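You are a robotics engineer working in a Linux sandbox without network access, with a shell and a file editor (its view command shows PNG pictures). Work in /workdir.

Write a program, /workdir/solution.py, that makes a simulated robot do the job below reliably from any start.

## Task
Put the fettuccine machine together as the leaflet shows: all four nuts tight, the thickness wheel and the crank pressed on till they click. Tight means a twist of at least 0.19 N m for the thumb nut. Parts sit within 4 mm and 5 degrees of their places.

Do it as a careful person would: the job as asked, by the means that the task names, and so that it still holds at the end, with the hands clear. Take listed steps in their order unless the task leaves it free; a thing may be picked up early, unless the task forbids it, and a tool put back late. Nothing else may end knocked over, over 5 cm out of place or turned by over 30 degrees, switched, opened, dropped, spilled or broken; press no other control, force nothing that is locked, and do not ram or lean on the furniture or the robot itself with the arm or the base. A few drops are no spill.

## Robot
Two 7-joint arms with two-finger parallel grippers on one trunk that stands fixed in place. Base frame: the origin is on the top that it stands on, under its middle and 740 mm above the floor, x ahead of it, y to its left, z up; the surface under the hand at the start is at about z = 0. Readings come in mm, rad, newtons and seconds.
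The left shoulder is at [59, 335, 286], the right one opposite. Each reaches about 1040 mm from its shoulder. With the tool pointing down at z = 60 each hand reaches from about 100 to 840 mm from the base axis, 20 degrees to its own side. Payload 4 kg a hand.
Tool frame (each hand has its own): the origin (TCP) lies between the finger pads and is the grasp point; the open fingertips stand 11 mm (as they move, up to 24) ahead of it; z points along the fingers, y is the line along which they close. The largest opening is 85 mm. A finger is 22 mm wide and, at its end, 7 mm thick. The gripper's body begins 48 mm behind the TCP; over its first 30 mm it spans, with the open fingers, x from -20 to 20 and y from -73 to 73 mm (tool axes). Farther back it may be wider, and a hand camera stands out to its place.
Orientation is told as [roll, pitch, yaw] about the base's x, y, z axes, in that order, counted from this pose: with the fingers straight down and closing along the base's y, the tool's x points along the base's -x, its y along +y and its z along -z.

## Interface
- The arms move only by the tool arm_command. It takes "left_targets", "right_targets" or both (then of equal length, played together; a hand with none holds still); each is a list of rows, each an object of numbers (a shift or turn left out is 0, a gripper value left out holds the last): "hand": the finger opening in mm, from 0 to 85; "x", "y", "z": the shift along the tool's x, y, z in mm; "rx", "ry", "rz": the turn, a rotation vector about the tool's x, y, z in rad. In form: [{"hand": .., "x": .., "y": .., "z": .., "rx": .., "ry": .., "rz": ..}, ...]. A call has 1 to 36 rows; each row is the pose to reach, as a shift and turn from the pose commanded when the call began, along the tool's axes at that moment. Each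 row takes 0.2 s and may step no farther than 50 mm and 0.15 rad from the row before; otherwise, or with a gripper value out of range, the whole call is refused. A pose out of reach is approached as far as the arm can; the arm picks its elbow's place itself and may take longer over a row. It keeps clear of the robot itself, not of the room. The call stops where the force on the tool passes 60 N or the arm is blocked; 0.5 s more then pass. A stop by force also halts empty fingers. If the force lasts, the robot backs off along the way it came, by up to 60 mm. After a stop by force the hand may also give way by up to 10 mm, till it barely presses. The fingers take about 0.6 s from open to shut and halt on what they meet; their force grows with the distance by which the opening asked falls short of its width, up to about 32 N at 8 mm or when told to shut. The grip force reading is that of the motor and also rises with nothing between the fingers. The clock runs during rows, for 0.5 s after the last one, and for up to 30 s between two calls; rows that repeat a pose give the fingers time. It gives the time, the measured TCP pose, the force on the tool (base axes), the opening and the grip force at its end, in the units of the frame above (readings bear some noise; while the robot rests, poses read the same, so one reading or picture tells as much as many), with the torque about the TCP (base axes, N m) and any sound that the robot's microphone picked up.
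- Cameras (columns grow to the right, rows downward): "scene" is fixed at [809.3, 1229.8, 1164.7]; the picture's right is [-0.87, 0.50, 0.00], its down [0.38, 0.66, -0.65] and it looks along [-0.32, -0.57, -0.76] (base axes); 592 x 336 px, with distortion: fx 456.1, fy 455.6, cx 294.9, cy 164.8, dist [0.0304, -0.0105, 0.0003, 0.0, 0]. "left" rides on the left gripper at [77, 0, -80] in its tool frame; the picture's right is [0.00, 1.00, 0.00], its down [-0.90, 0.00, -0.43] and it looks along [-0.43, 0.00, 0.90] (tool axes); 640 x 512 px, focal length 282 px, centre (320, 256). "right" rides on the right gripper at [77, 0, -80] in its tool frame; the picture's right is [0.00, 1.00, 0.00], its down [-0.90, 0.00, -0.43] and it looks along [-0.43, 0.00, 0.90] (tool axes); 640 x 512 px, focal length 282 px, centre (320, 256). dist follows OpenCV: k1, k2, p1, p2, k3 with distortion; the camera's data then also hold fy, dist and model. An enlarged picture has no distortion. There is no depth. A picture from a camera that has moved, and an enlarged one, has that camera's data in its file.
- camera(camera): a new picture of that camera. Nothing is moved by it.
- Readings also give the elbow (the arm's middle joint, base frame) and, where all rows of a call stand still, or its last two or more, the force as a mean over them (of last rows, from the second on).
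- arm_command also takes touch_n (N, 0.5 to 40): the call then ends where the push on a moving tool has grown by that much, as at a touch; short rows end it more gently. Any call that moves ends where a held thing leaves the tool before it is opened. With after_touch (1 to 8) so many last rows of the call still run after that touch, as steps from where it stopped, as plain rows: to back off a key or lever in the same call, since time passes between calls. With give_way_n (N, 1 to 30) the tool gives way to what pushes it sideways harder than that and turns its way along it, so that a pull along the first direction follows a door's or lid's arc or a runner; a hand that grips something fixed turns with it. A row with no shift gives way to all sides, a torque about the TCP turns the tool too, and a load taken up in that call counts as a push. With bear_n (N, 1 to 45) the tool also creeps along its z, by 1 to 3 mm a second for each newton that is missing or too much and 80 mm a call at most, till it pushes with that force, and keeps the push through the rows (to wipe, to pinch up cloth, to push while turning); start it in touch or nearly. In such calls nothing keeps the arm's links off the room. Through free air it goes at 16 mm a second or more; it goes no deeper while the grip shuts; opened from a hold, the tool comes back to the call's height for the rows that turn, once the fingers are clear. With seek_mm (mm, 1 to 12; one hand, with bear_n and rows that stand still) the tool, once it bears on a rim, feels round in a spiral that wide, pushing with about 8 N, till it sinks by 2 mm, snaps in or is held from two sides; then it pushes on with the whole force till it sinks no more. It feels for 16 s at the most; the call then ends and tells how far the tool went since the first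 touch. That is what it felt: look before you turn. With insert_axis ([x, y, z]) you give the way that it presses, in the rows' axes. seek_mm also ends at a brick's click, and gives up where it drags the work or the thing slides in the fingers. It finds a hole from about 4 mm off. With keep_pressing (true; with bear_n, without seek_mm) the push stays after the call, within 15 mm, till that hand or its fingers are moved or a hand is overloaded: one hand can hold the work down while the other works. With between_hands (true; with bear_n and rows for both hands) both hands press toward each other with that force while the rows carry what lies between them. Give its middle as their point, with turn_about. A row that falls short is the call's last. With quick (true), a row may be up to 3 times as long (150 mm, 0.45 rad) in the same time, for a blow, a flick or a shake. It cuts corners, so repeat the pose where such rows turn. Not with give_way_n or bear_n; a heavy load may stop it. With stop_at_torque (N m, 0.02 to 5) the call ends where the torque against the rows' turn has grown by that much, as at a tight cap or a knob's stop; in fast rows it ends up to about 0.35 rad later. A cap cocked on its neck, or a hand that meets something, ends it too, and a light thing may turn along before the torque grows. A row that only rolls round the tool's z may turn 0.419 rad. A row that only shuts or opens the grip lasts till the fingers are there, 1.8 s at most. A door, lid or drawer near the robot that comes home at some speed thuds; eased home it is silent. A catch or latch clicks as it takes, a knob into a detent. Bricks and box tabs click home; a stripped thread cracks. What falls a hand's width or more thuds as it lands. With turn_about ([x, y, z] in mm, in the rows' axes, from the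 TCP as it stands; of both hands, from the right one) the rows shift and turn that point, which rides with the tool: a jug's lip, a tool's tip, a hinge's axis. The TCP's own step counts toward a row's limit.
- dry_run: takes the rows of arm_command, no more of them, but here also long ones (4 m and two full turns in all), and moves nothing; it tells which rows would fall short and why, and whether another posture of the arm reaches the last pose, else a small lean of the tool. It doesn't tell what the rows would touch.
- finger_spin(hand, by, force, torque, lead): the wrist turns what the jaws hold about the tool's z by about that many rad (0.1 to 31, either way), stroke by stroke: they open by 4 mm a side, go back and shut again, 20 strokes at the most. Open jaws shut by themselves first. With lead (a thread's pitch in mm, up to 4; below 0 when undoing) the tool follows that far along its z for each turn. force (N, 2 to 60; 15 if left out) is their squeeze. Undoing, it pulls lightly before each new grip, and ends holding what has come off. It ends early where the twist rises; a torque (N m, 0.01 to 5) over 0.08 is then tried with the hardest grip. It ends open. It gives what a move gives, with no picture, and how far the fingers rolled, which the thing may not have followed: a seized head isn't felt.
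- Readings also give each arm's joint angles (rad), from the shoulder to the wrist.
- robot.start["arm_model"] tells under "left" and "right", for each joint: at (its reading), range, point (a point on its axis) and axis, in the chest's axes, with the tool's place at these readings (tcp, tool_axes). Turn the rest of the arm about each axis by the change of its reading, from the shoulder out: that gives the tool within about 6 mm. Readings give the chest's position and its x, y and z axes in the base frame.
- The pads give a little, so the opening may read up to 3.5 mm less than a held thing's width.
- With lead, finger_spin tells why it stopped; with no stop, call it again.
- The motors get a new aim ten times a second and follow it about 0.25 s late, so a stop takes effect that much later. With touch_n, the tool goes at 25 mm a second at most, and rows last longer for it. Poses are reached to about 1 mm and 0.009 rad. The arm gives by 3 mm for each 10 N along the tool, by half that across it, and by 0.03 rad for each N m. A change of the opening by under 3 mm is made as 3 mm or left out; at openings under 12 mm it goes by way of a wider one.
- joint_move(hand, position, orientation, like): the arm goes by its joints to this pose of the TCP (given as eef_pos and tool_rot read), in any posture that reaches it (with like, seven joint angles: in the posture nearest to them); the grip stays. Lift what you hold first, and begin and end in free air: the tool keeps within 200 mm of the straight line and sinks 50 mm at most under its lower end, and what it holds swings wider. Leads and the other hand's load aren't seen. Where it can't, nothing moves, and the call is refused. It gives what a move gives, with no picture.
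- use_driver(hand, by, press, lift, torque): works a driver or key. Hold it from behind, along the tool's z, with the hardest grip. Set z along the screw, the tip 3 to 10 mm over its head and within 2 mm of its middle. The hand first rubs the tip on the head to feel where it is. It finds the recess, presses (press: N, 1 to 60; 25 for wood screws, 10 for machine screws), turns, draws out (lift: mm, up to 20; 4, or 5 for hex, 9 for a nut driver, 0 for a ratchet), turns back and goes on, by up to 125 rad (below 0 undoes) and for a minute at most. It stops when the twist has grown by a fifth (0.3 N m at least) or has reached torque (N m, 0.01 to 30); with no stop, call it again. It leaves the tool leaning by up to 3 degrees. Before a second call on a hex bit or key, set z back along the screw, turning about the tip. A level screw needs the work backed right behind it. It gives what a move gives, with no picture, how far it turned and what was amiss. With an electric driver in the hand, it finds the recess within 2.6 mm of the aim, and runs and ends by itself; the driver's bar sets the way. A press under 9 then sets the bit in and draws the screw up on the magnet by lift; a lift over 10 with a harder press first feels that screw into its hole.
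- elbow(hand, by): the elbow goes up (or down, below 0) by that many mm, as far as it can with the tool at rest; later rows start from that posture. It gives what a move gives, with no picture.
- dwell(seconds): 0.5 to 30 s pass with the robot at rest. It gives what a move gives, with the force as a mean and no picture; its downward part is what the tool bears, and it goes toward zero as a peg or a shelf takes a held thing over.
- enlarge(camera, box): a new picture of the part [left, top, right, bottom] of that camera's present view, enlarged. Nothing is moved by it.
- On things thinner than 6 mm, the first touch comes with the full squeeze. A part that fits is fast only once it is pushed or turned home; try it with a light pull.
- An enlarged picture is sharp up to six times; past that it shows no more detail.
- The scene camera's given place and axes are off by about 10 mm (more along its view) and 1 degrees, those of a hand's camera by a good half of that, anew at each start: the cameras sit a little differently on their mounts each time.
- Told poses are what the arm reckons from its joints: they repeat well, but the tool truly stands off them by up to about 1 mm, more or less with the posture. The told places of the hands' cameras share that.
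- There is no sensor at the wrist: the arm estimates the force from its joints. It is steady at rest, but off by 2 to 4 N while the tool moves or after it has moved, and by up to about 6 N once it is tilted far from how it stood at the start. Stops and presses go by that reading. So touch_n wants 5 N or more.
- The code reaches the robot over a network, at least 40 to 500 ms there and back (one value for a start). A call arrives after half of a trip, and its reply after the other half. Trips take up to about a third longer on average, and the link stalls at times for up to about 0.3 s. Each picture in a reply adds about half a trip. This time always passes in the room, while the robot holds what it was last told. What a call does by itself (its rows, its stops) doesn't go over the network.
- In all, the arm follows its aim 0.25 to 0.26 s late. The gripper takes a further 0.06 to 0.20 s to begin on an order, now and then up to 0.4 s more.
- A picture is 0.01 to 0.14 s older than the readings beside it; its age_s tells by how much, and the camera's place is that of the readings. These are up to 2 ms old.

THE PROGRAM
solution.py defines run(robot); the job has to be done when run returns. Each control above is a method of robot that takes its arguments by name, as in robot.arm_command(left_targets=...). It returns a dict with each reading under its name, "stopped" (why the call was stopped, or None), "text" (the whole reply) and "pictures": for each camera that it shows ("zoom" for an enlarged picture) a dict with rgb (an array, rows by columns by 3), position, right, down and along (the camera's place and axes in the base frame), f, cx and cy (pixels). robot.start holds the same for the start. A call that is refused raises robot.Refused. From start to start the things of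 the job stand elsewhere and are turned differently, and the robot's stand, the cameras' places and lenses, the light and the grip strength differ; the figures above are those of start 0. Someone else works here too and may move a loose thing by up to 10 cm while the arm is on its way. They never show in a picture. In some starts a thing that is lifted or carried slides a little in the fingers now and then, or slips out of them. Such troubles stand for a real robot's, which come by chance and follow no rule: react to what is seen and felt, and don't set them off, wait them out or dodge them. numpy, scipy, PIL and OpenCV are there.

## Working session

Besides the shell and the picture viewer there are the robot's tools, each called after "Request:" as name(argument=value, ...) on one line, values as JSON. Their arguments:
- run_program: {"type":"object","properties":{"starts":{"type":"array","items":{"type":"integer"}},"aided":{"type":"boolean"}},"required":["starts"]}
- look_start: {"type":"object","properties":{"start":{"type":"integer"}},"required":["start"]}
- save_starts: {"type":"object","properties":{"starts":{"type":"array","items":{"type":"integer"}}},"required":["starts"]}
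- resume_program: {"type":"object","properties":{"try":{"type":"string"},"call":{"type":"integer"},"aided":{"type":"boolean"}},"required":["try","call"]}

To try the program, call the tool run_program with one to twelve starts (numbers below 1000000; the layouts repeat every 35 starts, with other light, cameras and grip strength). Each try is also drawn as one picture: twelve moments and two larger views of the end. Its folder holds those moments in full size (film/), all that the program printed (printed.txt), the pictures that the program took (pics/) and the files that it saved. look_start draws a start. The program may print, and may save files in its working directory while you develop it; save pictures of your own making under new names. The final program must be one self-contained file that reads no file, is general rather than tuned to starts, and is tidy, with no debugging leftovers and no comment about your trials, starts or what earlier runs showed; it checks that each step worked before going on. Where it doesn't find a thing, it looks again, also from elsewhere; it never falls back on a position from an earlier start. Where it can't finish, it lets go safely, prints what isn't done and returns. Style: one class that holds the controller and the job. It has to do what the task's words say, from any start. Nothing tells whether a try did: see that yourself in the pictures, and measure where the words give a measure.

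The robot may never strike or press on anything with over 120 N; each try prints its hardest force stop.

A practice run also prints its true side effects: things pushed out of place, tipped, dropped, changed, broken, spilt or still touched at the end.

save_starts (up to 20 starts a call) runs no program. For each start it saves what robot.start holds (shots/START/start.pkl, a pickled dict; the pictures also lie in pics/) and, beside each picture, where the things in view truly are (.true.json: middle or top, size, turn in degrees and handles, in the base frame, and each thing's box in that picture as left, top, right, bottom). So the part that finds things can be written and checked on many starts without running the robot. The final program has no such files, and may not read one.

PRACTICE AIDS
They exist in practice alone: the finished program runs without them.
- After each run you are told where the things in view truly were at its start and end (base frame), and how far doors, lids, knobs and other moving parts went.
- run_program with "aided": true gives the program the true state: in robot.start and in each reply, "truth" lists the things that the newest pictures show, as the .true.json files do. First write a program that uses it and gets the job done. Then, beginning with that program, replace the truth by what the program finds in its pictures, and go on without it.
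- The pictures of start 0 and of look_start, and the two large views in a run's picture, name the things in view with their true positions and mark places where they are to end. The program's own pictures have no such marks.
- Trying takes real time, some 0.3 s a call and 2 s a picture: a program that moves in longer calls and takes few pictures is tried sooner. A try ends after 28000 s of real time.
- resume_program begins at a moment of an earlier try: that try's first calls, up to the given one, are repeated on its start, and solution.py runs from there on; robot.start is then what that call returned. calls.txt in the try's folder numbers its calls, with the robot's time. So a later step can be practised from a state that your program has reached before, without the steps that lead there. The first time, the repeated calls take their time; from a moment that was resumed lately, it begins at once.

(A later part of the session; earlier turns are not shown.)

```bash
cd /workdir && cat src/a_head.py src/b_solids.py src/b_z_arm.py src/c_models.py
```

```text
"""Puts the fettuccine machine together in the order of its leaflet.

Every part is known as a solid model. The hand camera finds a part by fitting the model's edges to a
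picture: on the table before it is gripped, in the fingers before it is set in, and in the machine
afterwards. Lengths are in mm, angles in rad, and a pose is a 4 x 4 matrix.
"""
from collections import namedtuple
from contextlib import suppress
from functools import cache
from itertools import product

import cv2
import numpy as np
from scipy.optimize import least_squares
from scipy.spatial.transform import Rotation

DEG = np.pi / 180
X, Y, Z = np.eye(3)


# ---------------------------------------------------------------- poses

def shift(x=0.0, y=0.0, z=0.0):
    pose = np.eye(4)
    pose[:3, 3] = x, y, z
    return pose


def turn(axis, angle=1.0):
    pose = np.eye(4)
    pose[:3, :3] = cv2.Rodrigues(np.asarray(axis, float) * angle)[0]
    return pose


def nudge(step):
    """The pose of a shift (first three numbers) and a rotation vector (last three)."""
    return shift(*step[:3]) @ turn(step[3:6])


def step_of(pose):
    return np.r_[pose[:3, 3], Rotation.from_matrix(pose[:3, :3]).as_rotvec()]


def flat(x, y, z, yaw):
    return shift(x, y, z) @ turn(Z, yaw)


def inverse(pose):
    out = np.eye(4)
    out[:3, :3] = pose[:3, :3].T
    out[:3, 3] = -pose[:3, :3].T @ pose[:3, 3]
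    return out


def carry(pose, points):
    return np.asarray(points, float) @ pose[:3, :3].T + pose[:3, 3]


def yaw_of(pose):
    return np.arctan2(pose[1, 0], pose[0, 0])


def wrap(angle):
    return (angle + np.pi) % (2 * np.pi) - np.pi


def first(items):
    return items[0]


def unit(vectors):
    return vectors / np.maximum(np.linalg.norm(vectors, axis=-1, keepdims=True), 1e-9)


def apart(a, b):
    """Distance and angle between two poses."""
    step = step_of(inverse(a) @ b)
    return np.linalg.norm(step[:3]), np.linalg.norm(step[3:])


# ---------------------------------------------------------------- solid models

# solids: convex bodies, each as FACES planes (n, d) with n.p + d <= 0 inside; points and tangents:
# samples of the sharp edges; rods: (end, end, radius) of the round bodies, whose outline depends on the view.
Shape = namedtuple("Shape", "solids points tangents rods")
FACES = 12
NO_SOLIDS, NO_POINTS = np.zeros((0, FACES, 4)), np.zeros((0, 3))
NOTHING = Shape(NO_SOLIDS, NO_POINTS, NO_POINTS, [])


def samples_on(length, gap=2.5):
    count = max(2, int(round(length / gap)))
    return (np.arange(count)[:, None] + 0.5) / count


def line(a, b):
    a, b = np.asarray(a, float), np.asarray(b, float)
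    t = samples_on(np.linalg.norm(b - a))
    return Shape(NO_SOLIDS, a + t * (b - a), np.tile(unit(b - a), (len(t), 1)), [])


def ring(centre, radius, axis=2):
    u, v = np.roll(np.eye(3), -axis, 0)[1:]
    a = 2 * np.pi * samples_on(2 * np.pi * radius, 1.5)
    return Shape(NO_SOLIDS, centre + radius * (np.cos(a) * u + np.sin(a) * v), np.cos(a) * v - np.sin(a) * u, [])


def join(*shapes):
    return Shape(*(np.concatenate([s[k] for s in shapes]) for k in range(3)), sum((s.rods for s in shapes), []))


def prism(outline, low, high, axis=2):
    """A convex outline, given in the two axes that follow `axis`, swept along that axis."""
    w, u, v = np.roll(np.eye(3), -axis, 0)
    low, high = sorted((low, high))
    corners = np.array([a * u + b * v for a, b in outline])
    planes, edges = [np.r_[w, -high], np.r_[-w, low]], []
    for a, b in zip(corners, np.roll(corners, -1, 0)):
        normal = unit(np.cross(b - a, w))
        normal *= np.sign(normal @ (a - corners.mean(0)))
        planes.append(np.r_[normal, -normal @ a])
        edges += [line(a + low * w, b + low * w), line(a + high * w, b + high * w), line(a + low * w, a + high * w)]
    return join(*edges)._replace(solids=np.array([planes + planes[:1] * (FACES - len(planes))]))


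def box(xs, ys, zs):
    return prism([(xs[0], ys[0]), (xs[1], ys[0]), (xs[1], ys[1]), (xs[0], ys[1])], *zs)


def blank(shape):
    """The same body without edges: it only hides things."""
    return Shape(shape.solids, NO_POINTS, NO_POINTS, [])


def rod(at, radius, low, high, axis=2, rims=True):
    w, u, v = np.roll(np.eye(3), -axis, 0)
    angles = np.arange(FACES - 2) * 2 * np.pi / (FACES - 2)
    body = blank(prism(at + radius * np.c_[np.cos(angles), np.sin(angles)], low, high, axis))
    ends = [at[0] * u + at[1] * v + h * w for h in (low, high)]
    return join(body._replace(rods=[(*ends, radius)]), *(ring(end, radius, axis) for end in ends if rims))


def moved(shape, pose):
    normals = shape.solids[..., :3] @ pose[:3, :3].T
    solids = np.concatenate([normals, (shape.solids[..., 3] - normals @ pose[:3, 3])[..., None]], -1)
    return Shape(solids, carry(pose, shape.points), shape.tangents @ pose[:3, :3].T,
                 [(carry(pose, a), carry(pose, b), r) for a, b, r in shape.rods])


def inside(solids, points, margin=0.0):
    hit = np.zeros(len(points), bool)
    for planes in solids:
        hit |= (points @ planes[:, :3].T + planes[:, 3]).max(1) < margin
    return hit


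def clash(a, b, depth=1.0):
    """Whether two shapes reach into each other by more than that."""
    return inside(a.solids, b.points, -depth).any() or inside(b.solids, a.points, -depth).any()


def fused(*shapes):
    """Shapes joined into one body: edges that vanish in a flat face or inside the body are dropped."""
    shape = join(*shapes)
    u = unit(np.cross(shape.tangents, [0.31, 0.53, 0.79]))
    v = np.cross(shape.tangents, u)
    angles = np.arange(24) * np.pi / 12
    filled = sum(inside(shape.solids, shape.points + 0.2 * (np.cos(a) * u + np.sin(a) * v), 1e-6) for a in angles)
    keep = (abs(filled - 12) > 1) & (filled < 22)
    return shape._replace(points=shape.points[keep], tangents=shape.tangents[keep])


def hidden(solids, eye, points):
    """Which points cannot be seen from the eye."""
    rays = points - eye
    rays *= 1 - 0.8 / np.linalg.norm(rays, axis=1, keepdims=True)
    out = np.zeros(len(points), bool)
    for planes in solids:
        rate = rays @ planes[:, :3].T
        with np.errstate(divide="ignore", invalid="ignore"):
            t = -(planes[:, :3] @ eye + planes[:, 3] + 0.1) / rate
        enter = np.where(rate < 0, t, 0).max(1)
        leave = np.where(rate >= 0, t, 1).min(1)
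        out |= np.maximum(enter, 0) < np.minimum(leave, 1)
    return out


def outline(shape, eye):
    """Points and tangents of all edges, with the outlines of the round bodies as seen from the eye."""
    parts = [shape]
    for a, b, radius in shape.rods:
        axis = unit(b - a)
        toward = eye - a - axis * (axis @ (eye - a))
        lean = min(radius / np.linalg.norm(toward), 1.0)
        for side in (-1, 1):
            out = radius * (lean * unit(toward) + side * np.sqrt(1 - lean ** 2) * np.cross(axis, unit(toward)))
            parts.append(line(a + out, b + out))
    return join(*parts)[1:3]


# ---------------------------------------------------------------- the arm

DOWN = np.diag([-1.0, 1.0, -1.0, 1.0])      # the tool pointing down, closing along y
LENS_TILT = np.arcsin(0.43)
LENS = shift(77, 0, -80) @ turn(Y, -LENS_TILT) @ turn(Z, 90 * DEG)


def tip_depth(opening):
    """How far the fingertips stand ahead of the TCP."""
    return 11 + 57.15 * (np.sqrt(1 - ((opening / 2 - 5) / 57.15) ** 2) - 0.761)


def finger_shape(opening):
    """The pads and links of both fingers, and the gripper's body."""
    half, tip, parts = opening / 2, tip_depth(opening), [box((-38, 38), (-38, 38), (-150, -70))]
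    for outline, wide in (([(-0.3, 0.5), (7.5, 0.5), (7.5, -38), (-0.3, -38)], 11.5),
                          ([(7, -14), (13, -40), (1, -40)], 13),
                          ([(1, -40), (14, -42), (33, -49), (30, -59), (2, -52)], 14),
                          ([(2, -43), (13, -42), (19 - half, -80 - tip), (6 - half, -80 - tip)], 20),
                          ([(20, -50), (33, -48), (66 - half, -80 - tip), (50 - half, -80 - tip)], 14)):
        parts += [prism([(side * (half + y), tip + z) for y, z in outline], -wide, wide, 0) for side in (-1, 1)]
    return join(*parts)


WRIST = join(box((65, 100), (-14, 14), (-110, -74)), box((-55, 0), (-25, 25), (-130, -90)),
             box((-45, 78), (-49, 49), (-190, -135)))


def arm_chain(model, joints):
    """The tool's pose and the points on the joints' axes, in the chest's axes."""
    pose, points = np.eye(4), []
    for angle, at, point, axis in zip(joints, model["at"], model["point"], model["axis"]):
        points.append(carry(pose, point))
        joint = turn(unit(np.array(axis)), angle - at)
        joint[:3, 3] = point - joint[:3, :3] @ point
        pose = pose @ joint
    tool = shift(*model["tcp"])
    tool[:3, :3] = np.transpose(model["tool_axes"])
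    return pose @ tool, np.array(points)


def arm_posture(model, pose):
    """Joint angles with the elbow up that reach the pose (chest's axes), and how far they stay from their limits."""
    wrist = carry(pose, [0, 0, -309]) - model["point"][1]
    bearing = np.arctan2(wrist[1], wrist[0])
    guess = np.array([bearing * model["axis"][0][2], 0.3, 0, 1.7, 0, 1.1, 0])
    twist = step_of(inverse(arm_chain(model, guess)[0]) @ pose)
    guess[6] = wrap(twist[5] * np.sign(np.dot(model["axis"][6], model["tool_axes"][2])))

    def miss(joints):
        return np.r_[step_of(inverse(pose) @ arm_chain(model, joints)[0]) * [1, 1, 1, 300, 300, 300], 3 * joints[2]]

    solution = least_squares(miss, guess, method="lm", xtol=1e-4, ftol=1e-4, max_nfev=250)
    joints = wrap(solution.x)
    low, high = np.transpose(model["range"])
    spare = min((joints - low).min(), (high - joints).min())
    return joints, spare if np.linalg.norm(solution.fun[:6]) < 1 else -1.0



# ---------------------------------------------------------------- the machine and its parts

# The frame's axes: origin on the table midway between the cheeks, x toward the crank, y toward the chute.
PLATE_TOP, CHEEK_TOP, STUD_TOP, PIN_TOP, SLOT_FLOOR, BAR_TOP = 12.0, 125.0, 150.0, 136.0, 96.7, 139.0
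CHEEK_X, STUD_Y, PIN_X, COMB_Y, GUIDE_Y, AXLE_END = 87.0, 80.0, -122.0, -62.0, 63.0, 117.0
ROLLER_Y = (41.0, 15.0, -15.0, -41.0)
AXLE_Z = SLOT_FLOOR + 5
CHUTE_SEAT = shift(0, GUIDE_Y, 96)
CHUTE_PLATE = shift(0, -1.8, 33.4) @ turn(X, 41.7 * DEG)        # the chute's sloping face in the chute's axes


def frame_shape():
    parts = [prism([(-95, 0), (95, 0), (95, 10.5), (93.5, PLATE_TOP), (-93.5, PLATE_TOP), (-95, 10.5)], -139, 97.5, 0),
             box((-138, -96), (-29.5, 29.5), (PLATE_TOP, CHEEK_TOP)), rod((PIN_X, 0), 3, CHEEK_TOP, PIN_TOP)]
    slots = [(COMB_Y, 2.45)] + [(y, 5.45) for y in reversed(ROLLER_Y)]
    ends = [(-92, 0)] + [(y + side * half, 1.9) for y, half in slots for side in (-1, 1)] + [(92, 0)]
    for side in (-1, 1):
        parts += [box((side * 78, side * 96), (-92, 92), (PLATE_TOP, SLOT_FLOOR)),
                  box((side * 67, side * 78), (GUIDE_Y - 2.5, GUIDE_Y + 2.5), (91.5, 96))]
        for (a, bevel_a), (b, bevel_b) in zip(ends[::2], ends[1::2]):
            tooth = [(a, SLOT_FLOOR), (b, SLOT_FLOOR), (b, CHEEK_TOP - 2.1), (b - bevel_b, CHEEK_TOP),
                     (a + bevel_a, CHEEK_TOP), (a, CHEEK_TOP - 2.1)]
            parts.append(prism(tooth, side * 78, side * 96, 0))
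        for end in (-1, 1):
            jaw = [(GUIDE_Y + end * y, z) for y, z in ((2.5, 91.5), (7.8, 91.5), (7.8, 124), (3.8, 124), (2.5, 122.3))]
            parts += [rod((side * CHEEK_X, end * STUD_Y), 2.9, CHEEK_TOP, STUD_TOP - 1),
                      prism(jaw, side * 67, side * 78, 0)]
    return fused(*parts)


def dish_shape():
    parts = [blank(box((-65, 65), (-70, 70), (0, 3)))]
    for side in (-1, 1):
        parts += [blank(box((side * 62.3, side * 64.9), (-68, 68), (0, 17.4))),
                  blank(box((-63, 63), (side * 67.3, side * 69.9), (0, 17.4)))]
        for inset, z in ((0, 17.4), (2.7, 17.4), (0.1, 0.3)):
            parts += [line((side * (65 - inset), -63, z), (side * (65 - inset), 63, z)),
                      line((-58, side * (70 - inset), z), (58, side * (70 - inset), z))]
    return join(*parts)


def roller_shape(grooved, axle_end=94.0):
    barrel = [rod((0, 0), 12.5, -76, 76, 0)]
    if grooved:
        barrel = [rod((0, 0), 10.25, -75, 75, 0, rims=False)]
        barrel += [rod((0, 0), 12.45, x - 3.25 - 1.25 * (x < -70), x + 3.25 + 1.25 * (x > 70), 0)
                   for x in 13 * np.arange(-5.5, 6)]
    return fused(rod((0, 0), 4.95, -93.5, axle_end - 0.5, 0), *barrel)


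def comb_shape():
    teeth = [box((x - 2.8, x + 2.8), (-1.85, 1.85), (0.3, 11.1)) for x in 13 * np.arange(-5, 6)]
    ends = [box((side * 73, side * 93.8), (-1.85, 1.85), (0.3, 11.1)) for side in (-1, 1)]
    ribs = [box((side * 73, side * 76), (-3.75, 3.75), (0.3, 23.7)) for side in (-1, 1)]
    return fused(box((-93.8, 93.8), (-1.85, 1.85), (11.1, 25.5)), *teeth, *ends, *ribs)


def bar_shape():
    return join(box((-10.95, 10.95), (-92, 92), (0, 13.8)), *(ring((0, y, 13.8), 3.7) for y in (-STUD_Y, STUD_Y)))


def nut_shape():
    return join(fused(rod((0, 0), 12.2, 4, 17), rod((0, 0), 9, 0, 4)), ring((0, 0, 17.4), 5.05))


def wheel_shape():
    body = fused(rod((0, 0), 14.8, 4.8, 19.9), rod((0, 0), 16.1, 3.3, 4.8), rod((0, 0), 9, 0, 3.3))
    return join(body, ring((0, 0, 20.1), 8.9))


def chute_shape():
    sloping = [box((-66, 66), (0, 76.1), (-2.5, 0))]
    sloping += [box((side * 63.2, side * 66), (13.3, 76.1), (0, 7.25)) for side in (-1, 1)]
    return fused(box((-74.8, 74.8), (-1.9, 1.9), (0, 25.8)), box((-66, 66), (-1.9, 1.9), (25.8, 33.5)),
                 moved(join(*sloping), CHUTE_PLATE))


def crank_shape():
    """The origin is the mouth of the socket; the arm hangs down."""
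    return join(rod((0, 0), 9.5, 0, 24.1, 0), ring((0, 0, 0), 6.5, 0), box((19.5, 23.3), (-5.8, 5.8), (-75.8, -8)),
                rod((0, -70), 9.5, 31, 78, 0, rims=False), rod((0, -70), 6.4, 78, 84, 0))


# A colour is a list of ranges (lowest, highest) of log brightness, warmth (red over blue) and redness.
STEEL = [((4.1, -0.02, -0.12), (9, 0.78, 0.12))]
BRASS = [((0, 0.4, -1), (9, 9, -0.11)), ((5.3, -0.1, -1), (9, 9, 0.1))]
BLACK = [((0, 0.05, -0.12), (5.3, 0.65, 0.12)), ((0, -0.3, -0.2), (3.3, 0.9, 0.2))]
WHITE = [((4.6, -0.08, -0.15), (9, 0.7, 0.12))]
RED = [((0, 0, 0.13), (9, 9, 9))]

# core: points well inside the body; symmetry: how many turns about its own x and z leave it looking the same;
# rests: the ways in which it lies, the usual one first; grasps: poses of the fingertips in its axes, best first;
# width: what the fingers hold of it; sure: the likeness from which on it counts as found.
Part = namedtuple("Part", "name shape core colour symmetry rests grasps width sure")
ROUND = 360


def part_of(name, shape, rests, grasps=(), width=0.0, colour=(), symmetry=(1, 1), sure=0.36):
    spots = np.random.default_rng(0).uniform(shape.points.min(0), shape.points.max(0), (6000, 3))
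    grasps = [grasp @ turn(Z, flip) @ DOWN @ shift(z=-tip_depth(width)) for grasp in grasps for flip in (0, np.pi)]
    return Part(name, shape, spots[inside(shape.solids, spots, -0.8)][:200], colour, symmetry, rests, grasps, width, sure)


def symmetry_at(part, rest):
    """How many turns about the upright leave a part at rest looking the same."""
    return part.symmetry[1] if abs(rest[2, 2]) > 0.99 else 1


def leaning(grasp, angle, width):
    """The grasp leant about the line along which the fingers close, with their lower corners no deeper than before."""
    return grasp @ shift(z=tip_depth(width) - 11 * abs(np.sin(angle))) @ turn(Y, angle) @ shift(z=-tip_depth(width))


def roller(name, shape, colour, ends):
    return part_of(name, shape, [shift(z=23.5)], [shift(x, 0, -6) for x in (0, -26, 26)], 24.7, colour, (ROUND, ends))


ACROSS = turn(Z, 90 * DEG)
FRAME = part_of("frame", frame_shape(), [np.eye(4)])
DISH = part_of("flour dish", dish_shape(), [shift(z=4)], [shift(0, -68.65, 4.8)], 2.8, WHITE, (1, 2), 0.6)
# Held 9 mm off its middle and leaning a little, the hand and its camera pass between the cheeks.
DISH.grasps[:] = [leaning(grasp @ shift(-9, 0, 1.3), 7 * DEG, DISH.width) for grasp in DISH.grasps]
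SMOOTH = roller("smooth roller", roller_shape(False), STEEL, 2)
SHORT = roller("short grooved roller", roller_shape(True), BRASS, 2)
LONG = roller("long grooved roller", roller_shape(True, AXLE_END), BRASS, 1)
COMB = part_of("comb", comb_shape(), [shift(z=19)], [shift(x, 0, 14) for x in (0, -26, 26)], 3.7, BLACK, (1, 2))
BAR = part_of("bearing bar", bar_shape(), [shift(z=4)], [shift(0, y, 3.5) @ ACROSS for y in (0, -25, 25)], 22, RED, (2, 2), 0.55)
NUT = part_of("thumb nut", nut_shape(), [shift(z=3)], [shift(z=5)], 24.3, (), (1, ROUND), 0.5)
WHEEL = part_of("thickness wheel", wheel_shape(), [shift(z=3)], [shift(z=7.5)], 29.6, (), (1, ROUND), 0.6)
CHUTE = part_of("feed chute", chute_shape(), [shift(z=6) @ turn(X, -a * DEG) for a in (1.8, 57, 15, 29, 43, 70)],
                [CHUTE_PLATE @ shift(x, 40, 0.6) @ ACROSS for x in (-64.6, 64.6)], 2.8, RED)
CRANK = part_of("crank", crank_shape(), [shift(z=13.5) @ turn(X, side * 90 * DEG) for side in (1, -1)],
                [turn(X, -side * 90 * DEG) @ shift(21.4, side * 24, -5.5) @ ACROSS for side in (1, -1)], 6.0, sure=0.56)
AXLE_TIP = rod((0, 0), 4.95, 98, AXLE_END - 0.5, 0)     # what tells the long roller from the short one
```

```bash
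cd /workdir && cat src/d_vision.py src/d_z_search.py src/g_control.py
```

```text
# ---------------------------------------------------------------- fitting models to pictures

# image: smoothed RGB; camera and tool: their poses in the base frame; cover: solids of the fingers there.
View = namedtuple("View", "image f centre camera tool cover")
Match = namedtuple("Match", "points normals found weight")
EDGE_STEP = 5.0         # grey levels a pixel that count as half an edge
CELL, BINS = 2.0, 8     # mm a cell of a plan of the table; edge directions told apart


def project(view, points):
    """Pixels of points given in the camera's axes."""
    return view.centre + view.f * points[:, :2] / np.maximum(points[:, 2:], 1.0)


def sample(image, pixels):
    pixels = pixels.astype(np.float32)
    return cv2.remap(image, pixels[..., 0], pixels[..., 1], cv2.INTER_LINEAR, borderMode=cv2.BORDER_REPLICATE)


def in_picture(view, pixels, margin=3):
    return ((pixels > margin) & (pixels < np.array(view.image.shape[1::-1]) - 1 - margin)).all(-1)


def visible_edges(view, shape, pose, others=NO_SOLIDS):
    """Edge points of the shape that the view shows, with their pixels and their normals in the picture."""
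    to_camera = inverse(view.camera) @ pose
    eye = inverse(to_camera)[:3, 3]
    points, tangents = outline(shape, eye)
    pixels = project(view, carry(to_camera, points))
    along = project(view, carry(to_camera, points + 0.1 * tangents)) - pixels
    depth = carry(to_camera, points)[:, 2]
    keep = np.flatnonzero(in_picture(view, pixels) & (depth > 15)
                          & (np.linalg.norm(along, axis=1) * depth > 0.03 * view.f))
    keep = keep[~hidden(shape.solids, eye, points[keep])]
    keep = keep[~hidden(np.concatenate([view.cover, others]), view.camera[:3, 3], carry(pose, points[keep]))]
    return points[keep], pixels[keep], unit(along[keep])[:, ::-1] * [1, -1]


def match_edges(view, shape, pose, reach, others=NO_SOLIDS):
    """For each visible edge point, the clearest nearby step in the picture across that edge."""
    points, pixels, normals = visible_edges(view, shape, pose, others)
    if not len(points):
        return Match(points, normals, pixels, np.zeros(0))
    steps = np.arange(-np.ceil(2 * reach + 1), np.ceil(2 * reach + 1) + 0.1, 0.5)
    across = pixels[:, None] + steps[:, None] * normals[:, None]
    sideways = normals[:, None, ::-1] * [1, -1]
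    profile = sum(sample(view.image, across + k * sideways) for k in (-1.5, 0, 1.5)) / 3
    slope = np.sqrt(((profile[:, 2:] - profile[:, :-2]) ** 2).mean(2))
    before, here, after = slope[:, :-2], slope[:, 1:-1], slope[:, 2:]
    offset = steps[2:-2] + 0.25 * (before - after) / np.minimum(before - 2 * here + after, -1e-6)
    strength = here ** 2 / (here ** 2 + EDGE_STEP ** 2) * ((here >= before) & (here > after))
    best = (strength * np.sqrt(here) * np.exp(-0.5 * (steps[2:-2] / reach) ** 2)).argmax(1)
    rows = np.arange(len(points))
    weight = strength[rows, best]
    return Match(points, normals, pixels + normals * np.where(weight > 0, offset[rows, best], 0)[:, None], weight)


def misses(view, match, to_camera):
    return ((project(view, carry(to_camera, match.points)) - match.found) * match.normals).sum(1)


def fit(views, shape, place, slack, reaches=(6, 4, 2.5, 1.5, 1.2), others=NO_SOLIDS):
    """The numbers p for which the shape's edges lie best on the pictures.

    place(p, k) gives the poses of the camera and of the shape for view k; slack is how far from zero
    each number is expected to be.
    """
    slack = np.asarray(slack, float)
    p = np.zeros(len(slack))

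    def residual(q):
        poses = [place(q, k) for k in range(len(views))]
        return np.concatenate([misses(v, m, inverse(c) @ s) for v, m, (c, s) in zip(views, matches, poses)])

    for reach in reaches:
        matches = []
        for k, view in enumerate(views):
            camera, pose = place(p, k)
            matches.append(match_edges(view._replace(camera=camera), shape, pose, reach, others))
        strength = np.concatenate([m.weight for m in matches])
        for _ in range(4):
            r = residual(p)
            jacobian = np.stack([(residual(p + d) - r) * 100 for d in np.diag(slack / 100)], 1)
            weighted = jacobian.T * (0.2 * strength / (1 + (r / (0.5 * reach)) ** 2) ** 2)
            p = p - slack * np.linalg.solve(weighted @ jacobian + np.eye(len(p)), weighted @ r + p / slack)
    return p


def edge_score(view, shape, pose, others=NO_SOLIDS):
    """The share of the visible edge points that lie on an edge of the picture, and their number."""
    match = match_edges(view, shape, pose, 1.2, others)
    hits = match.weight * np.exp(-0.5 * (misses(view, match, inverse(view.camera) @ pose) / 0.9) ** 2)
    return hits.sum() / max(len(hits), 1), len(hits)


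def has_colour(rgb, colour):
    """From 0 to 1, how well each pixel lies within one of the colour's ranges of brightness, warmth and redness."""
    red, green, blue = np.moveaxis(np.log(rgb + 6), -1, 0)
    tones = np.stack([(red + green + blue) / 3, red - blue, 0.6 * red - green + 0.4 * blue], -1)
    out = np.zeros(rgb.shape[:-1], np.float32)
    for low, high in colour:
        margin = (np.minimum(tones - np.float32(low), np.float32(high) - tones) / np.float32([0.4, 0.16, 0.08])).min(-1)
        out = np.maximum(out, np.clip(margin + 0.5, 0, 1))
    return out


def settle(view, part, pose, rise=1.0, reach=5.0, others=NO_SOLIDS, slide=5.0):
    """Refine the pose of a part that rests on something: it may shift, and turn about the upright."""
    def place(p, _=0):
        return view.camera, shift(*p[:3]) @ pose @ turn(pose[2, :3], p[3])
    return place(fit([view], part.shape, place, [slide, slide, rise, slide / 130], np.geomspace(reach, 1.2, 5), others))[1]


def colour_score(view, part, pose, others=NO_SOLIDS):
    """The share of the part's visible body that has the part's colour."""
    spots = carry(pose, part.core)
    pixels = project(view, carry(inverse(view.camera), spots))
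    pixels = pixels[in_picture(view, pixels) & ~hidden(np.concatenate([view.cover, others]), view.camera[:3, 3], spots)]
    return has_colour(sample(view.image, pixels[None]), part.colour).mean() if len(pixels) and part.colour else 1.0


def likeness(view, part, pose, others=NO_SOLIDS, expected=20):
    """From 0 to 1, how much the picture looks as if the part lay there, with so many edge points in sight."""
    score, count = edge_score(view, part.shape, pose, others)
    return score * min(count / max(expected, 20), 1) * (0.5 + 0.5 * colour_score(view, part, pose, others))


def recognition(view, part, pose, others):
    """The likeness, less where half of the part is out of sight or a grooved roller has the other one's axle."""
    eye = carry(inverse(pose), view.camera[:3, 3])
    score = likeness(view, part, pose, others, (~hidden(part.shape.solids, eye, outline(part.shape, eye)[0])).sum() / 2)
    if part is SHORT or part is LONG:
        tips = [edge_score(view, AXLE_TIP, pose @ turn(Z, a), others)[0] for a in (0, np.pi)]
        score *= np.clip(0.5 + (tips[0] - 0.35 if part is LONG else 0.35 - max(tips)) / 0.3, 0, 1)
    return score


def levelled(part, pose):
    """The pose with the lean taken out by which it differs from the nearest way in which the part rests."""
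    if part.symmetry[0] == ROUND:
        up = unit(pose[2, :3] * [0, 1, 1])
    else:
        up = max((rest[2, :3] for rest in part.rests), key=lambda up: up @ pose[2, :3])
    middle = part.shape.points.mean(0)
    return pose @ shift(*middle) @ turn(np.cross(up, pose[2, :3])) @ shift(*-middle)


def align(views, part, pose, others=NO_SOLIDS, reach=3.0):
    """Refine the pose of a loose part; it counts as leaning only where that fits clearly better."""
    middle = part.shape.points.mean(0)
    free = np.array([part.symmetry[0] != ROUND, 1, part.symmetry[1] != ROUND])

    def refined(start, lean):
        def place(p, k=0):
            spin = free * (start[:3, :3].T @ p[3:])
            return views[k].camera, shift(*p[:3]) @ start @ shift(*middle) @ turn(spin) @ shift(*-middle)

        return place(fit(views, part.shape, place, [4, 4, 4, lean, lean, 0.06], np.geomspace(reach, 1.2, 5), others))[1]

    level, leaning = refined(levelled(part, pose), 1e-6), refined(pose, 0.1)
    counts = [edge_score(view, part.shape, level, others)[1] for view in views]
    scores = [np.mean([likeness(view, part, p, others, count) for view, count in zip(views, counts)]) for p in (level, leaning)]
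    return leaning if scores[1] > 1.3 * scores[0] else level


def slipped(part, pose):
    """The pose, and those for which a row of teeth or ribs, or a turn end for end, could be taken."""
    poses = [pose @ shift(x=x) for x in (0, -13, 13)[:3 if any(part is p for p in (COMB, SHORT, LONG)) else 1]]
    return poses + [pose @ turn(Z, np.pi) for pose in poses if part is LONG]


def edge_maps(plan):
    """For each direction, how clearly each cell of a plan of the table shows such an edge."""
    dx, dy = cv2.Sobel(plan, -1, 1, 0, scale=0.125), cv2.Sobel(plan, -1, 0, 1, scale=0.125)
    xx, yy, xy = ((a * b).mean(2) for a, b in ((dx, dx), (dy, dy), (dx, dy)))
    energy = xx + yy + 1e-6
    strength = energy / (energy + EDGE_STEP ** 2 + cv2.blur(energy, (9, 9)))
    maps = []
    for angle in np.arange(BINS) * np.pi / BINS:
        c, s = float(np.cos(angle)), float(np.sin(angle))
        clear = cv2.dilate(strength * ((c * c * xx + 2 * c * s * xy + s * s * yy) / energy) ** 6, np.ones((3, 3)))
        maps.append(clear - 0.7 * cv2.blur(clear, (21, 21)))
    return maps


def some(rows, count):
    return rows[np.random.default_rng(0).permutation(len(rows))[:count]]


def stencil(part, rest, eye):
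    """How a part at rest looks from the eye: rows of x, y, z, edge direction (nan for its colour) and weight."""
    lying = moved(part.shape, rest)
    points, tangents = outline(lying, eye)
    along = tangents[:, :2] - (points - eye)[:, :2] * tangents[:, 2:] / (points - eye)[:, 2:]
    seen = ~hidden(lying.solids, eye, points) & (np.linalg.norm(along, axis=1) > 0.35)
    edges = some(np.c_[points, np.arctan2(along[:, 1], along[:, 0]) + np.pi / 2][seen], 150)
    groups = [(edges, 1.0)]
    if part.colour:
        across = np.c_[np.cos(edges[:, 3]), np.sin(edges[:, 3]), 0 * edges[:, 3]]
        halo = np.concatenate([edges[:, :3] + gap * across for gap in (-9, -5, 5, 9)])
        for x, y in ((-2, -2), (-2, 2), (2, -2), (2, 2)):
            halo = halo[~hidden(lying.solids, eye, 2 * (halo + [x, y, 0]) - eye)]
        groups += [(np.c_[spots, np.full(len(spots), np.nan)], weight)
                   for spots, weight in ((some(carry(rest, part.core), 70), 0.5), (some(halo, 70), -0.4))]
    rows = []
    for spots, weight in groups:
        far = np.linalg.norm(spots[:, :2] - edges[:, :2].mean(0), axis=1)
        share = 1 + (far / far.mean()) ** 3
        rows.append(np.c_[spots, weight * share / share.sum()])
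    return np.concatenate(rows)


def search(view, part, rest, middle, radius, count):
    """The best poses of a part near `middle`, each its pose at rest shifted and turned on the table."""
    body = carry(rest, part.shape.points)
    extent, level = np.linalg.norm(body[:, :2], axis=1).max() + 12, np.percentile(body[:, 2], 70)
    pad, span = int(extent / CELL) + 2, 2 * int(radius / CELL) + 1
    size = span + 2 * pad
    corner = np.asarray(middle[:2]) - CELL * (size // 2)
    x, y = np.meshgrid(*2 * [(np.arange(2 * size) - 0.5) * CELL / 2])
    table = np.c_[x.ravel(), y.ravel(), np.zeros(x.size)] + [*corner, level]
    pixels = project(view, carry(inverse(view.camera), table)).reshape(*x.shape, 2)
    plan = sample(view.image, pixels)
    maps = [cv2.resize(m * in_picture(view, pixels), (size, size), interpolation=cv2.INTER_AREA)
            for m in edge_maps(plan) + [has_colour(plan, part.colour)]]
    nadir = (view.camera[:2, 3] - corner) / CELL

    @cache
    def layer(storey, kind):
        scale = 1 - 4 * storey / (view.camera[2, 3] - level)
        return cv2.warpAffine(maps[kind], np.c_[scale * np.eye(2), (1 - scale) * nadir], (size, size))

    @cache
    def spots_at(sector):
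        return stencil(part, rest, carry(inverse(flat(*middle[:2], 0, sector / 3)), view.camera[:3, 3]))

    period = 2 * np.pi / symmetry_at(part, rest)
    best, best_yaw = np.full((span, span), -np.inf, np.float32), np.zeros((span, span))
    for yaw in np.linspace(0, period, max(1, int(period * extent / (1.4 * CELL))), endpoint=False):
        spots = spots_at(round(3 * yaw))
        cells = np.round(carry(turn(Z, yaw), spots[:, :3])[:, :2] / CELL).astype(int) + pad
        kinds = np.nan_to_num(np.round((spots[:, 3] + yaw) * BINS / np.pi) % BINS, nan=BINS).astype(int)
        storeys = np.round((spots[:, 2] - level) / 4).astype(int)
        total = np.zeros((span, span), np.float32)
        for (u, v), storey, kind, weight in zip(cells, storeys, kinds, spots[:, 4]):
            total = cv2.scaleAdd(layer(storey, kind)[v:v + span, u:u + span], weight, total)
        best_yaw[total > best] = yaw
        best = np.maximum(best, total)
    rows, columns = np.nonzero(best == cv2.dilate(best, np.ones((9, 9))))
    order = np.argsort(-best[rows, columns])[:count]
    return [(best[v, u], flat(*(corner + CELL * (np.array([u, v]) + pad)), 0, best_yaw[v, u]) @ rest)
            for v, u in zip(rows[order], columns[order])]


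# ---------------------------------------------------------------- the controller and the job

CLEAR_HEIGHT = 250.0    # with the TCP this high, whatever is carried passes over the machine
LIKELY = 0.36           # the least likeness at which a part counts as seen


class Assembler:
    """The left hand does the work; the right one only backs the machine. A mishap is a RuntimeError."""

    def __init__(self, robot):
        self.robot = robot
        self.now = dict(robot.start)
        self.arms = robot.start["arm_model"]
        self.chest = shift(*self.now["chest position"])
        self.mount = np.eye(4)      # how the hand camera truly sits, against how it is told to sit
        self.frame = None           # the frame's pose
        self.built = []             # the parts set in so far, with their poses in the frame's axes
        self.places = {}            # for each kind of part, about where it lies
        self.lost = None            # where the hand was at the last mishap with the part at hand
        self.doubts = []            # where that part seemed to lie but did not
        self.part = None            # the part in hand ...
        self.taken = None           # ... its pose in the tool's axes as it was taken ...
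        self.held = None            # ... and as it was last seen
        self.origin = None          # where it lay
        self.clicked = False

    # ------------------------------------------------------------ moving

    def call(self, control, **arguments):
        """Run one control; gives why it stopped early, if it did."""
        try:
            self.now.update(getattr(self.robot, control)(**arguments))
        except self.robot.Refused as refusal:
            raise RuntimeError(f"{control} was refused: {refusal}") from None
        self.clicked |= any(sound in self.now["text"] for sound in ("snap", "click"))
        if self.part and ("left the tool" in self.now["text"] or self.opening() < 0.35 * self.part.width):
            self.part = None
            raise RuntimeError("it slipped out of the fingers")
        return self.now["stopped"]

    def tool(self, hand="left"):
        pose = shift(*self.now[hand + "_eef_pos"])
        pose[:3, :3] = Rotation.from_euler("xyz", self.now[hand + "_tool_rot"]).as_matrix()
        return pose @ DOWN

    def opening(self, hand="left"):
        return self.now[hand + "_gripper_width"]

    def posture(self, pose, hand="left"):
        return arm_posture(self.arms[hand], inverse(self.chest) @ pose)

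    def ease(self, *poses):
        """How far the left arm's joints stay from their limits over these poses."""
        return min(self.posture(pose)[1] for pose in poses)

    def play(self, poses, hand="left", opening=None, **options):
        """Lead the tool through the poses, a row each. It may stop early only as the options ask."""
        for begin in range(0, len(poses), 36):
            back = inverse(self.tool(hand))
            rows = [dict(zip(("x", "y", "z", "rx", "ry", "rz"), step_of(back @ pose).tolist()))
                    for pose in poses[begin:begin + 36]]
            if opening is not None:
                rows[0]["hand"] = float(opening)
            stopped = self.call("arm_command", **{hand + "_targets": rows}, **options)
            if stopped and not options:
                raise RuntimeError(stopped)
            if stopped:
                return

    def move(self, goal, hand="left", stride=25.0, **options):
        """Go straight to the goal, starting and ending gently."""
        start = self.tool(hand)
        step = step_of(inverse(start) @ goal)
        count = int(1.3 * max(np.linalg.norm(step[:3]) / stride, np.linalg.norm(step[3:]) / 0.11)) + 1
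        t = np.arange(1, count + 1) / count
        self.play([start @ shift(*k * step[:3]) @ turn(step[3:], k) for k in t - np.sin(2 * np.pi * t) / 22], hand, **options)

    def feel(self, goal, hand="left", touch=6.0):
        """Go to the goal unless something is in the way; gives the distance that is left."""
        left = np.inf
        for harder in (0, 3, 3, 3):
            self.move(goal, hand, touch_n=touch + harder)
            before, left = left, apart(self.tool(hand), goal)[0]
            if not self.now["stopped"] or left > before - 1:
                break
        return left

    def lift(self, by, hand="left", stride=25.0):
        self.move(shift(z=by) @ self.tool(hand), hand, stride)

    def rise(self, hand="left"):
        if self.tool(hand)[2, 3] < CLEAR_HEIGHT - 5:
            self.lift(CLEAR_HEIGHT - self.tool(hand)[2, 3], hand)

    def grip(self, opening, hand="left"):
        self.play([self.tool(hand)], hand, min(opening, 85))
        return self.opening(hand)

    def swing(self, goal, hand="left"):
        """Go to the goal by the joints, into the posture with the elbow up."""
        joints, spare = self.posture(goal, hand)
        if spare < 0:
            raise RuntimeError(f"the {hand} arm cannot reach {goal[:3, 3].round()}")
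        angles = Rotation.from_matrix((goal @ DOWN)[:3, :3]).as_euler("xyz")
        if self.call("joint_move", hand=hand, position=goal[:3, 3].tolist(), orientation=angles.tolist(), like=joints.tolist()):
            raise RuntimeError(self.now["stopped"])

    def go_above(self, goal, hand="left"):
        self.rise(hand)
        self.swing(shift(z=max(CLEAR_HEIGHT - goal[2, 3], 0)) @ goal, hand)

    def park_right(self):
        self.go_above(flat(330, -320, 380, -90 * DEG) @ DOWN, "right")

    def travel(self, goal, hand="left"):
        """Go to the goal by way of a height that clears everything."""
        self.go_above(goal, hand)
        if goal[2, 3] < CLEAR_HEIGHT:
            self.move(goal, hand)

    # ------------------------------------------------------------ seeing

    def snap(self, target, zoom=1.0):
        """A picture from the left hand, enlarged round the target."""
        self.call("dwell", seconds=0.5)
        tool, half = self.tool(), np.array([320, 256]) / zoom
        spot = carry(inverse(tool @ LENS @ self.mount), target)
        middle = np.clip([320, 256] + 282 * spot[:2] / spot[2], half, [640, 512] - half)
        self.call("enlarge", camera="left", box=np.r_[middle - half, middle + half].tolist())
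        picture = self.now["pictures"]["zoom"]
        camera = shift(*picture["position"])
        camera[:3, :3] = Rotation.from_matrix(np.transpose([picture[k] for k in ("right", "down", "along")])).as_matrix()
        return View(cv2.GaussianBlur(picture["rgb"].astype(np.float32), (0, 0), 0.8), picture["f"],
                    np.array([picture["cx"], picture["cy"]]) - 0.5, camera @ self.mount, tool,
                    moved(finger_shape(self.opening()), tool).solids)

    def look(self, target, distance, zoom, heading=np.pi, slant=0.0):
        """Look down at the target from that distance, the view leaning toward the heading."""
        for farther, share in ((0, 1), (40, 1), (80, 1), (0, 0), (60, 0), (120, 0)):
            eye = flat(*target, heading) @ turn(Y, -slant * share)
            goal = eye @ shift(z=distance + farther) @ turn(Y, 11 * DEG) @ DOWN @ shift(*-LENS[:3, 3])
            if self.ease(goal, shift(z=max(CLEAR_HEIGHT - goal[2, 3], 0)) @ goal) > 0.05:
                break
        self.travel(goal)
        return self.snap(target, zoom)
```

```bash
cd /workdir && for f in tools/build.sh tools/devtail.py tools/ed.py tools/off.py tools/log.sh tmp/quick.py tmp/full.py tmp/stat.py tmp/b.py; do echo "=== $f"; cat $f; done; nproc; ls runs | tail -15
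```

```text
=== tools/build.sh
#!/bin/bash
# build.sh body.py [runs/NNN_startS/state_TAG.pkl] : production sources + a development body (+ STATE for Dev.resume)
cd /workdir; cat src/[a-h]_*.py tools/devtail.py "$1" > solution.py
if [ -n "$2" ]; then echo "STATE='$(base64 -w0 $2)'" >> solution.py; python3 -c "import pickle;print('resume at call',pickle.load(open('$2','rb'))['calls'])"; fi
python3 -c "import ast;ast.parse(open('solution.py').read())"
=== tools/devtail.py


import json, pickle, inspect, base64
np.set_printoptions(suppress=True, precision=1, linewidth=200, legacy='1.25')
U = np.array([1, 1, 1, 1 / DEG, 1 / DEG, 1 / DEG])
def true_of(A, name):
    return [t for t in A.now.get('truth') or [] if name in t['name']]
def true_err(A, part, pose):
    ts = true_of(A, part.name.split()[-1] if 'roller' not in part.name else part.name)
    c = carry(pose, (part.shape.points.min(0) + part.shape.points.max(0)) / 2)
    if not ts: return ''
    t = min(ts, key=lambda t: np.linalg.norm(c - t['centre']))
    return 'TRUE-EST %s tilt %s' % (t['centre'] - c, t.get('tilt'))
def true_tool(A, part, tool, held):
    ts = true_of(A, part.name.split()[-1] if 'roller' not in part.name else part.name)
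    c = carry(tool @ held, (part.shape.points.min(0) + part.shape.points.max(0)) / 2)
    if not ts: return ''
    t = min(ts, key=lambda t: np.linalg.norm(c - t['centre']))
    return tool[:3, :3].T @ (t['centre'] - c)
class Dev(Assembler):
    def pick(self, *a):
        super().pick(*a); self.held0 = self.held
    shots = 0
    calls = 0
    def call(self, control, **k):
        self.calls += 1
        try: return super().call(control, **k)
        finally:
            t = self.now['text']; r = self.now['stopped']
            s = [l for l in t.split('\n') if any(w in l.lower() for w in ('heard', 'sound', 'click', 'thud', 'crack'))]
            if s: print('   [%d] SOUND' % self.calls, s)
            if r and 'as much as was asked' not in r: print('   [%d] STOP' % self.calls, control, r[:110], self.tool()[:3, 3])
    def snap(self, target, zoom=1.0):
        v = super().snap(target, zoom)
        self.shots += 1
        who = [f.function for f in inspect.stack()[1:4] if f.function not in ('look', 'run', '<listcomp>', '<module>', '<lambda>')]
        name = 'v%03d_%s' % (self.shots, who[0] if who else '')
        cv2.imwrite(name + '.png', self.now['pictures']['zoom']['rgb'][..., ::-1])
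        pickle.dump(dict(view=tuple(v._replace(image=None)), frame=self.frame, held=self.held, held0=getattr(self,'held0',None), part=self.part and self.part.name, opening=self.opening(), built=[(p.name, s) for p, s in self.built], truth=self.now.get('truth'), target=target), open(name + '.pkl', 'wb'))
        return v
    def spot(self, view, part, *a, **k):
        r = super().spot(view, part, *a, **k)
        print('  v%03d spot %s %.2f' % (self.shots, part.name, r[0]), r[1][:3, 3], step_of(r[1])[3:] / DEG, true_err(self, part, r[1]))
        return r
    def follow_part(self, view):
        h = self.taken; r = super().follow_part(view)
        print('  v%03d hand %.2f' % (self.shots, r), step_of(inverse(h) @ self.held) * U, true_err(self, self.part, view.tool @ self.held), 'NOM', true_tool(self, self.part, view.tool, self.held0))
        return r
    def follow_frame(self, view):
        f = self.frame; r = super().follow_frame(view)
        e = (step_of(inverse(f) @ self.frame) * U)[[0, 1, 2, 5]]
        if not r or abs(e).max() > 1.2: print('  v%03d frame' % self.shots, r, e)
        return r
    def feel(self, goal, hand='left', *a, **k):
        r = super().feel(goal, hand, *a, **k)
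        if r > 1.5: print('  [%d] feel left %.1f' % (self.calls, r), inspect.stack()[1].function, self.now[hand + '_ft_force'])
        return r
    def inspect(self, part, seat):
        r = super().inspect(part, seat)
        print('  v%03d inspect %s %.2f' % (self.shots, part.name, r[0]), r[1] * U, true_err(self, part, self.frame @ seat))
        return r
    def install(self, part, seat, *a):
        self.mark('%02d' % len(self.built), part.name); super().install(part, seat, *a)
    def tighten_nut(self, seat, step):
        y = lambda: [t['yaw'] for t in true_of(self, 'nut') if np.linalg.norm(carry(self.frame, seat[:3, 3]) - t['centre']) < 25]
        a = y(); c = self.calls; r = super().tighten_nut(seat, step); print('   tighten', r, a, y(), 'calls', self.calls - c); return r
    def press(self, d):
        p = self.tool()[:3, 3]; c = self.calls; r = super().press(d); print('   press', self.clicked, self.calls - c, self.now['left_ft_force'], self.now['right_ft_force'], 'opening', self.opening(), 'moved', self.tool()[:3, 3] - p); return r
    def grips_true(self, *a):
        r = super().grips_true(*a)
        if not r: print('  v%03d grip is off' % self.shots)
        return r
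    def calibrate(self):
        super().calibrate(); print('  mount', step_of(self.mount) * U, self.frame[:2, 3], [(t['centre'], t['yaw']) for t in true_of(self, 'frame')])
    def find_frame(self):
        r = super().find_frame(); print('  v%03d found frame' % self.shots, self.frame[:2, 3], '%.1f' % (yaw_of(self.frame) / DEG)); return r
    def mark(self, tag, note=''):
        s = {k: v for k, v in self.__dict__.items() if k not in ('robot', 'now', 'built', 'part')}
        s['built'] = [(p.name, q) for p, q in self.built]; s['part'] = self.part and self.part.name
        pickle.dump(s, open('state_%s.pkl' % tag, 'wb'))
        print('== MARK', tag, note, 'call', self.calls, 't', self.now['time'])
    @classmethod
    def resume(cls, robot, blob, calls=None):
        A = cls.__new__(cls); A.part = None; A.clicked = False; A.__dict__.update(pickle.loads(base64.b64decode(blob))); A.robot = robot; A.now = dict(robot.start)
        parts = {p.name: p for p in globals().values() if isinstance(p, Part)}
        A.built = [(parts[n], q) for n, q in A.built]; A.part = parts.get(A.part); A.calls = calls or A.calls
        return A
_align = align
def align(views, part, pose, others=NO_SOLIDS, *a):
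    r = _align(views, part, pose, others, *a)
    if len(views) > 1: print('       hover', step_of(inverse(pose) @ r) * U, 'z %.1f' % r[2, 3], ['%.2f' % likeness(v, part, r, others) for v in views])
    return r

import builtins
LOG=[]
def print(*a,**k):
    t=' '.join(map(str,a))
    if not t.startswith(' ') and not t.startswith('==') or 'SOUND' in t and 'thud' in t: LOG.append(t[:70])
    builtins.print(*a,**k)
def finish():
    builtins.print(' '*2400); builtins.print(' | '.join(LOG)[-700:])
=== tools/ed.py
def sub(p,a,b):
    p='/workdir/'+p; s=open(p).read(); assert s.count(a)==1,(p,a,s.count(a)); open(p,'w').write(s.replace(a,b))
def cut(p,a,b,new):
    p='/workdir/'+p; s=open(p).read(); i=s.index(a); j=s.index(b,i) if b else len(s); open(p,'w').write(s[:i]+new+s[j:])
H='src/h_job.py'; G='src/g_control.py'; V='src/d_vision.py'; M='src/c_models.py'; D='tools/devtail.py'
=== tools/off.py
exec(open('/workdir/tools/dv.py').read())
import time
src=open('src/g_control.py').read()+open('src/h_job.py').read(); exec(src)
P={p.name:p for p in list(globals().values()) if isinstance(p,Part)}
def A_of(v,d):
    A=Assembler.__new__(Assembler); A.frame=d['frame']; A.built=[(P[n],s) for n,s in d['built']]; A.part=P.get(d['part']); A.held=d['held']; return A
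U=np.array([1,1,1,1/DEG,1/DEG,1/DEG]); np.set_printoptions(precision=1)
def L(f):
    v,d=loadp(f); return v._replace(cover=moved(finger_shape(d['opening']),v.tool).solids),d
=== tools/log.sh
#!/bin/bash
# log.sh NNN S from [to] : lines of the printed log between marks
f=/workdir/runs/$1_start$2/printed.txt
awk -v a="== MARK $3" -v b="== MARK ${4:-zz}" 'index($0,a)==1{p=1} index($0,b)==1{p=0} p' $f | grep -v '^-----' | sed -e 's/ (the readings are from after the.*\[/ [/; s/ (the readings.*//; s/  */ /g; s/TRUE-EST/T/; s/-0\. /0 /g; s/0\. /0 /g' | cut -c1-150
=== tmp/quick.py
class Stop(Exception): pass
class Dev2(Dev):
    finds=0; looks=0
    def find(self,part):
        self.finds+=1; self.looks=0
        if self.finds>4: raise Stop('fifth find')
        return super().find(part)
    def spot(self,*a):
        self.looks+=1
        if self.looks>7: raise Stop('not found in 7 looks')
        return super().spot(*a)
    def install(self,*a):
        self.finds=0; super().install(*a); self.finds=0
    def steps(self):
        s=list(super().steps()); return s[:10]+s[12:]
    def tighten_nut(self,seat,step): return True
def run(robot):
    A=Dev2(robot)
    try: A.assemble(); print('ALL DONE')
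    except (RuntimeError,Stop) as e: print('FAILED',e)
    finish()
=== tmp/full.py
def run(robot):
    A=Dev(robot)
    try: A.assemble(); print('ALL DONE')
    except RuntimeError as e: print('FAILED',e)
    finish()
=== tmp/stat.py
class Stop(Exception): pass
class Dev2(Dev):
    finds=0; looks=0
    def find(self,part):
        self.finds+=1; self.looks=0
        if self.finds>3: raise Stop('fourth find')
        return super().find(part)
    def spot(self,*a):
        self.looks+=1
        if self.looks>7: raise Stop('not found in 7 looks')
        return super().spot(*a)
    def install(self,*a):
        self.finds=0; super().install(*a)
def run(robot):
    A=Dev2(robot)
    try: A.assemble(); print('ALL DONE')
    except (RuntimeError,Stop) as e: print('FAILED',e)
    finish()
=== tmp/b.py
def run(robot):
    A=Dev.resume(robot,STATE); A.lost=None
    try:
        for step in list(A.steps())[len(A.built):]: A.install(*step)
        print('ALL DONE')
    except RuntimeError as e: print('FAILED',e)
    finish()
2
030_start6
030_start7
030_start9
031_start11
031_start13
031_start21
031_start22
031_start24
031_start26
031_start30
031_start32
031_start34
031_start6
031_start7
031_start9
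```

```bash
cd /workdir && tools/log.sh 031 9 12 | tail -30; ls runs/031_start9 | tail -30; tail -40 runs/031_start9/calls.txt | cut -c1-220; ls runs/031_start9/film
```

```text
== MARK 12 crank call 479 t 1021.3
 v084 spot crank 0.70 [483.4 648.9 14.4] [69.2 69.5 69.5] T [-1.7 -0.7 -0.4] tilt 90
 hover [ 0.1 -0.6 -0.3 0 0 0 ] z 13.8 ['0.70', '0.67']
 v087 hand 0.48 [ 0.3 -0.1 0 0.2 0 0.1] T [-2.5 -1.6 -1.1] tilt 90 NOM [-2.5 1.3 1. ]
 v087 frame True [-2. 0.6 0 0 ]
 v088 hand 0.48 [ 0.2 -0.1 0 0.1 0 0 ] T [-1.9 -1.1 -1.3] tilt 90 NOM [-1.9 1. 1.3]
 [510] feel left 5.1 set_crank [-0.9, 1.0, -0.8]
 [520] SOUND ['heard: snap']
 press True 10 [-0.4, 17.6, 0.1] [-1.0, 0.7, -1.5] opening 6.1 moved [ 0.1 -6.3 0.9]
 v089 inspect crank 0.42 [-1.1 -0.1 1. 0.1 -0.1 0.3] T [ 0.4 -3.2 -1.1] tilt 90
ALL DONE
 
thickness wheel: it does not go in | ALL DONE
v075_aim.pkl
v075_aim.png
v076_aim.pkl
v076_aim.png
v077_inspect.pkl
v077_inspect.png
v078_find.pkl
v078_find.png
v079_pick.pkl
v079_pick.png
v080_grips_true.pkl
v080_grips_true.png
v081_aim.pkl
v081_aim.png
v082_aim.pkl
v082_aim.png
v083_inspect.pkl
v083_inspect.png
v084_find.pkl
v084_find.png
v085_pick.pkl
v085_pick.png
v086_grips_true.pkl
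v086_grips_true.png
v087_aim.pkl
v087_aim.png
v088_aim.pkl
v088_aim.png
v089_inspect.pkl
v089_inspect.png
493 1046.8 s arm_command
494 1048.0 s dwell
495 1048.2 s enlarge
496 1050.6 s arm_command
497 1053.7 s arm_command
498 1056.1 s joint_move
499 1057.3 s dwell
500 1057.5 s enlarge
501 1065.3 s arm_command
502 1066.5 s dwell
503 1066.7 s enlarge
504 1069.3 s arm_command
505 1070.8 s arm_command
506 1072.5 s arm_command
507 1075.9 s joint_move
508 1078.0 s arm_command
509 1079.5 s arm_command
510 1080.8 s arm_command
511 1081.7 s arm_command
512 1082.6 s arm_command
513 1083.5 s arm_command
514 1084.4 s arm_command
515 1085.2 s arm_command
516 1086.1 s arm_command
517 1087.0 s arm_command
518 1087.9 s arm_command
519 1088.8 s arm_command
520 1089.7 s arm_command
521 1092.2 s arm_command
522 1093.3 s arm_command
523 1095.4 s arm_command
524 1098.6 s joint_move
525 1100.1 s arm_command
526 1101.6 s arm_command
527 1103.2 s arm_command
528 1107.3 s joint_move
529 1108.2 s arm_command
530 1109.4 s dwell
531 1109.6 s enlarge
532 1114.5 s arm_command
00_0s.png
01_77s.png
02_103s.png
03_152s.png
04_190s.png
05_267s.png
06_333s.png
07_466s.png
08_587s.png
09_808s.png
10_955s.png
11_1115s.png
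```

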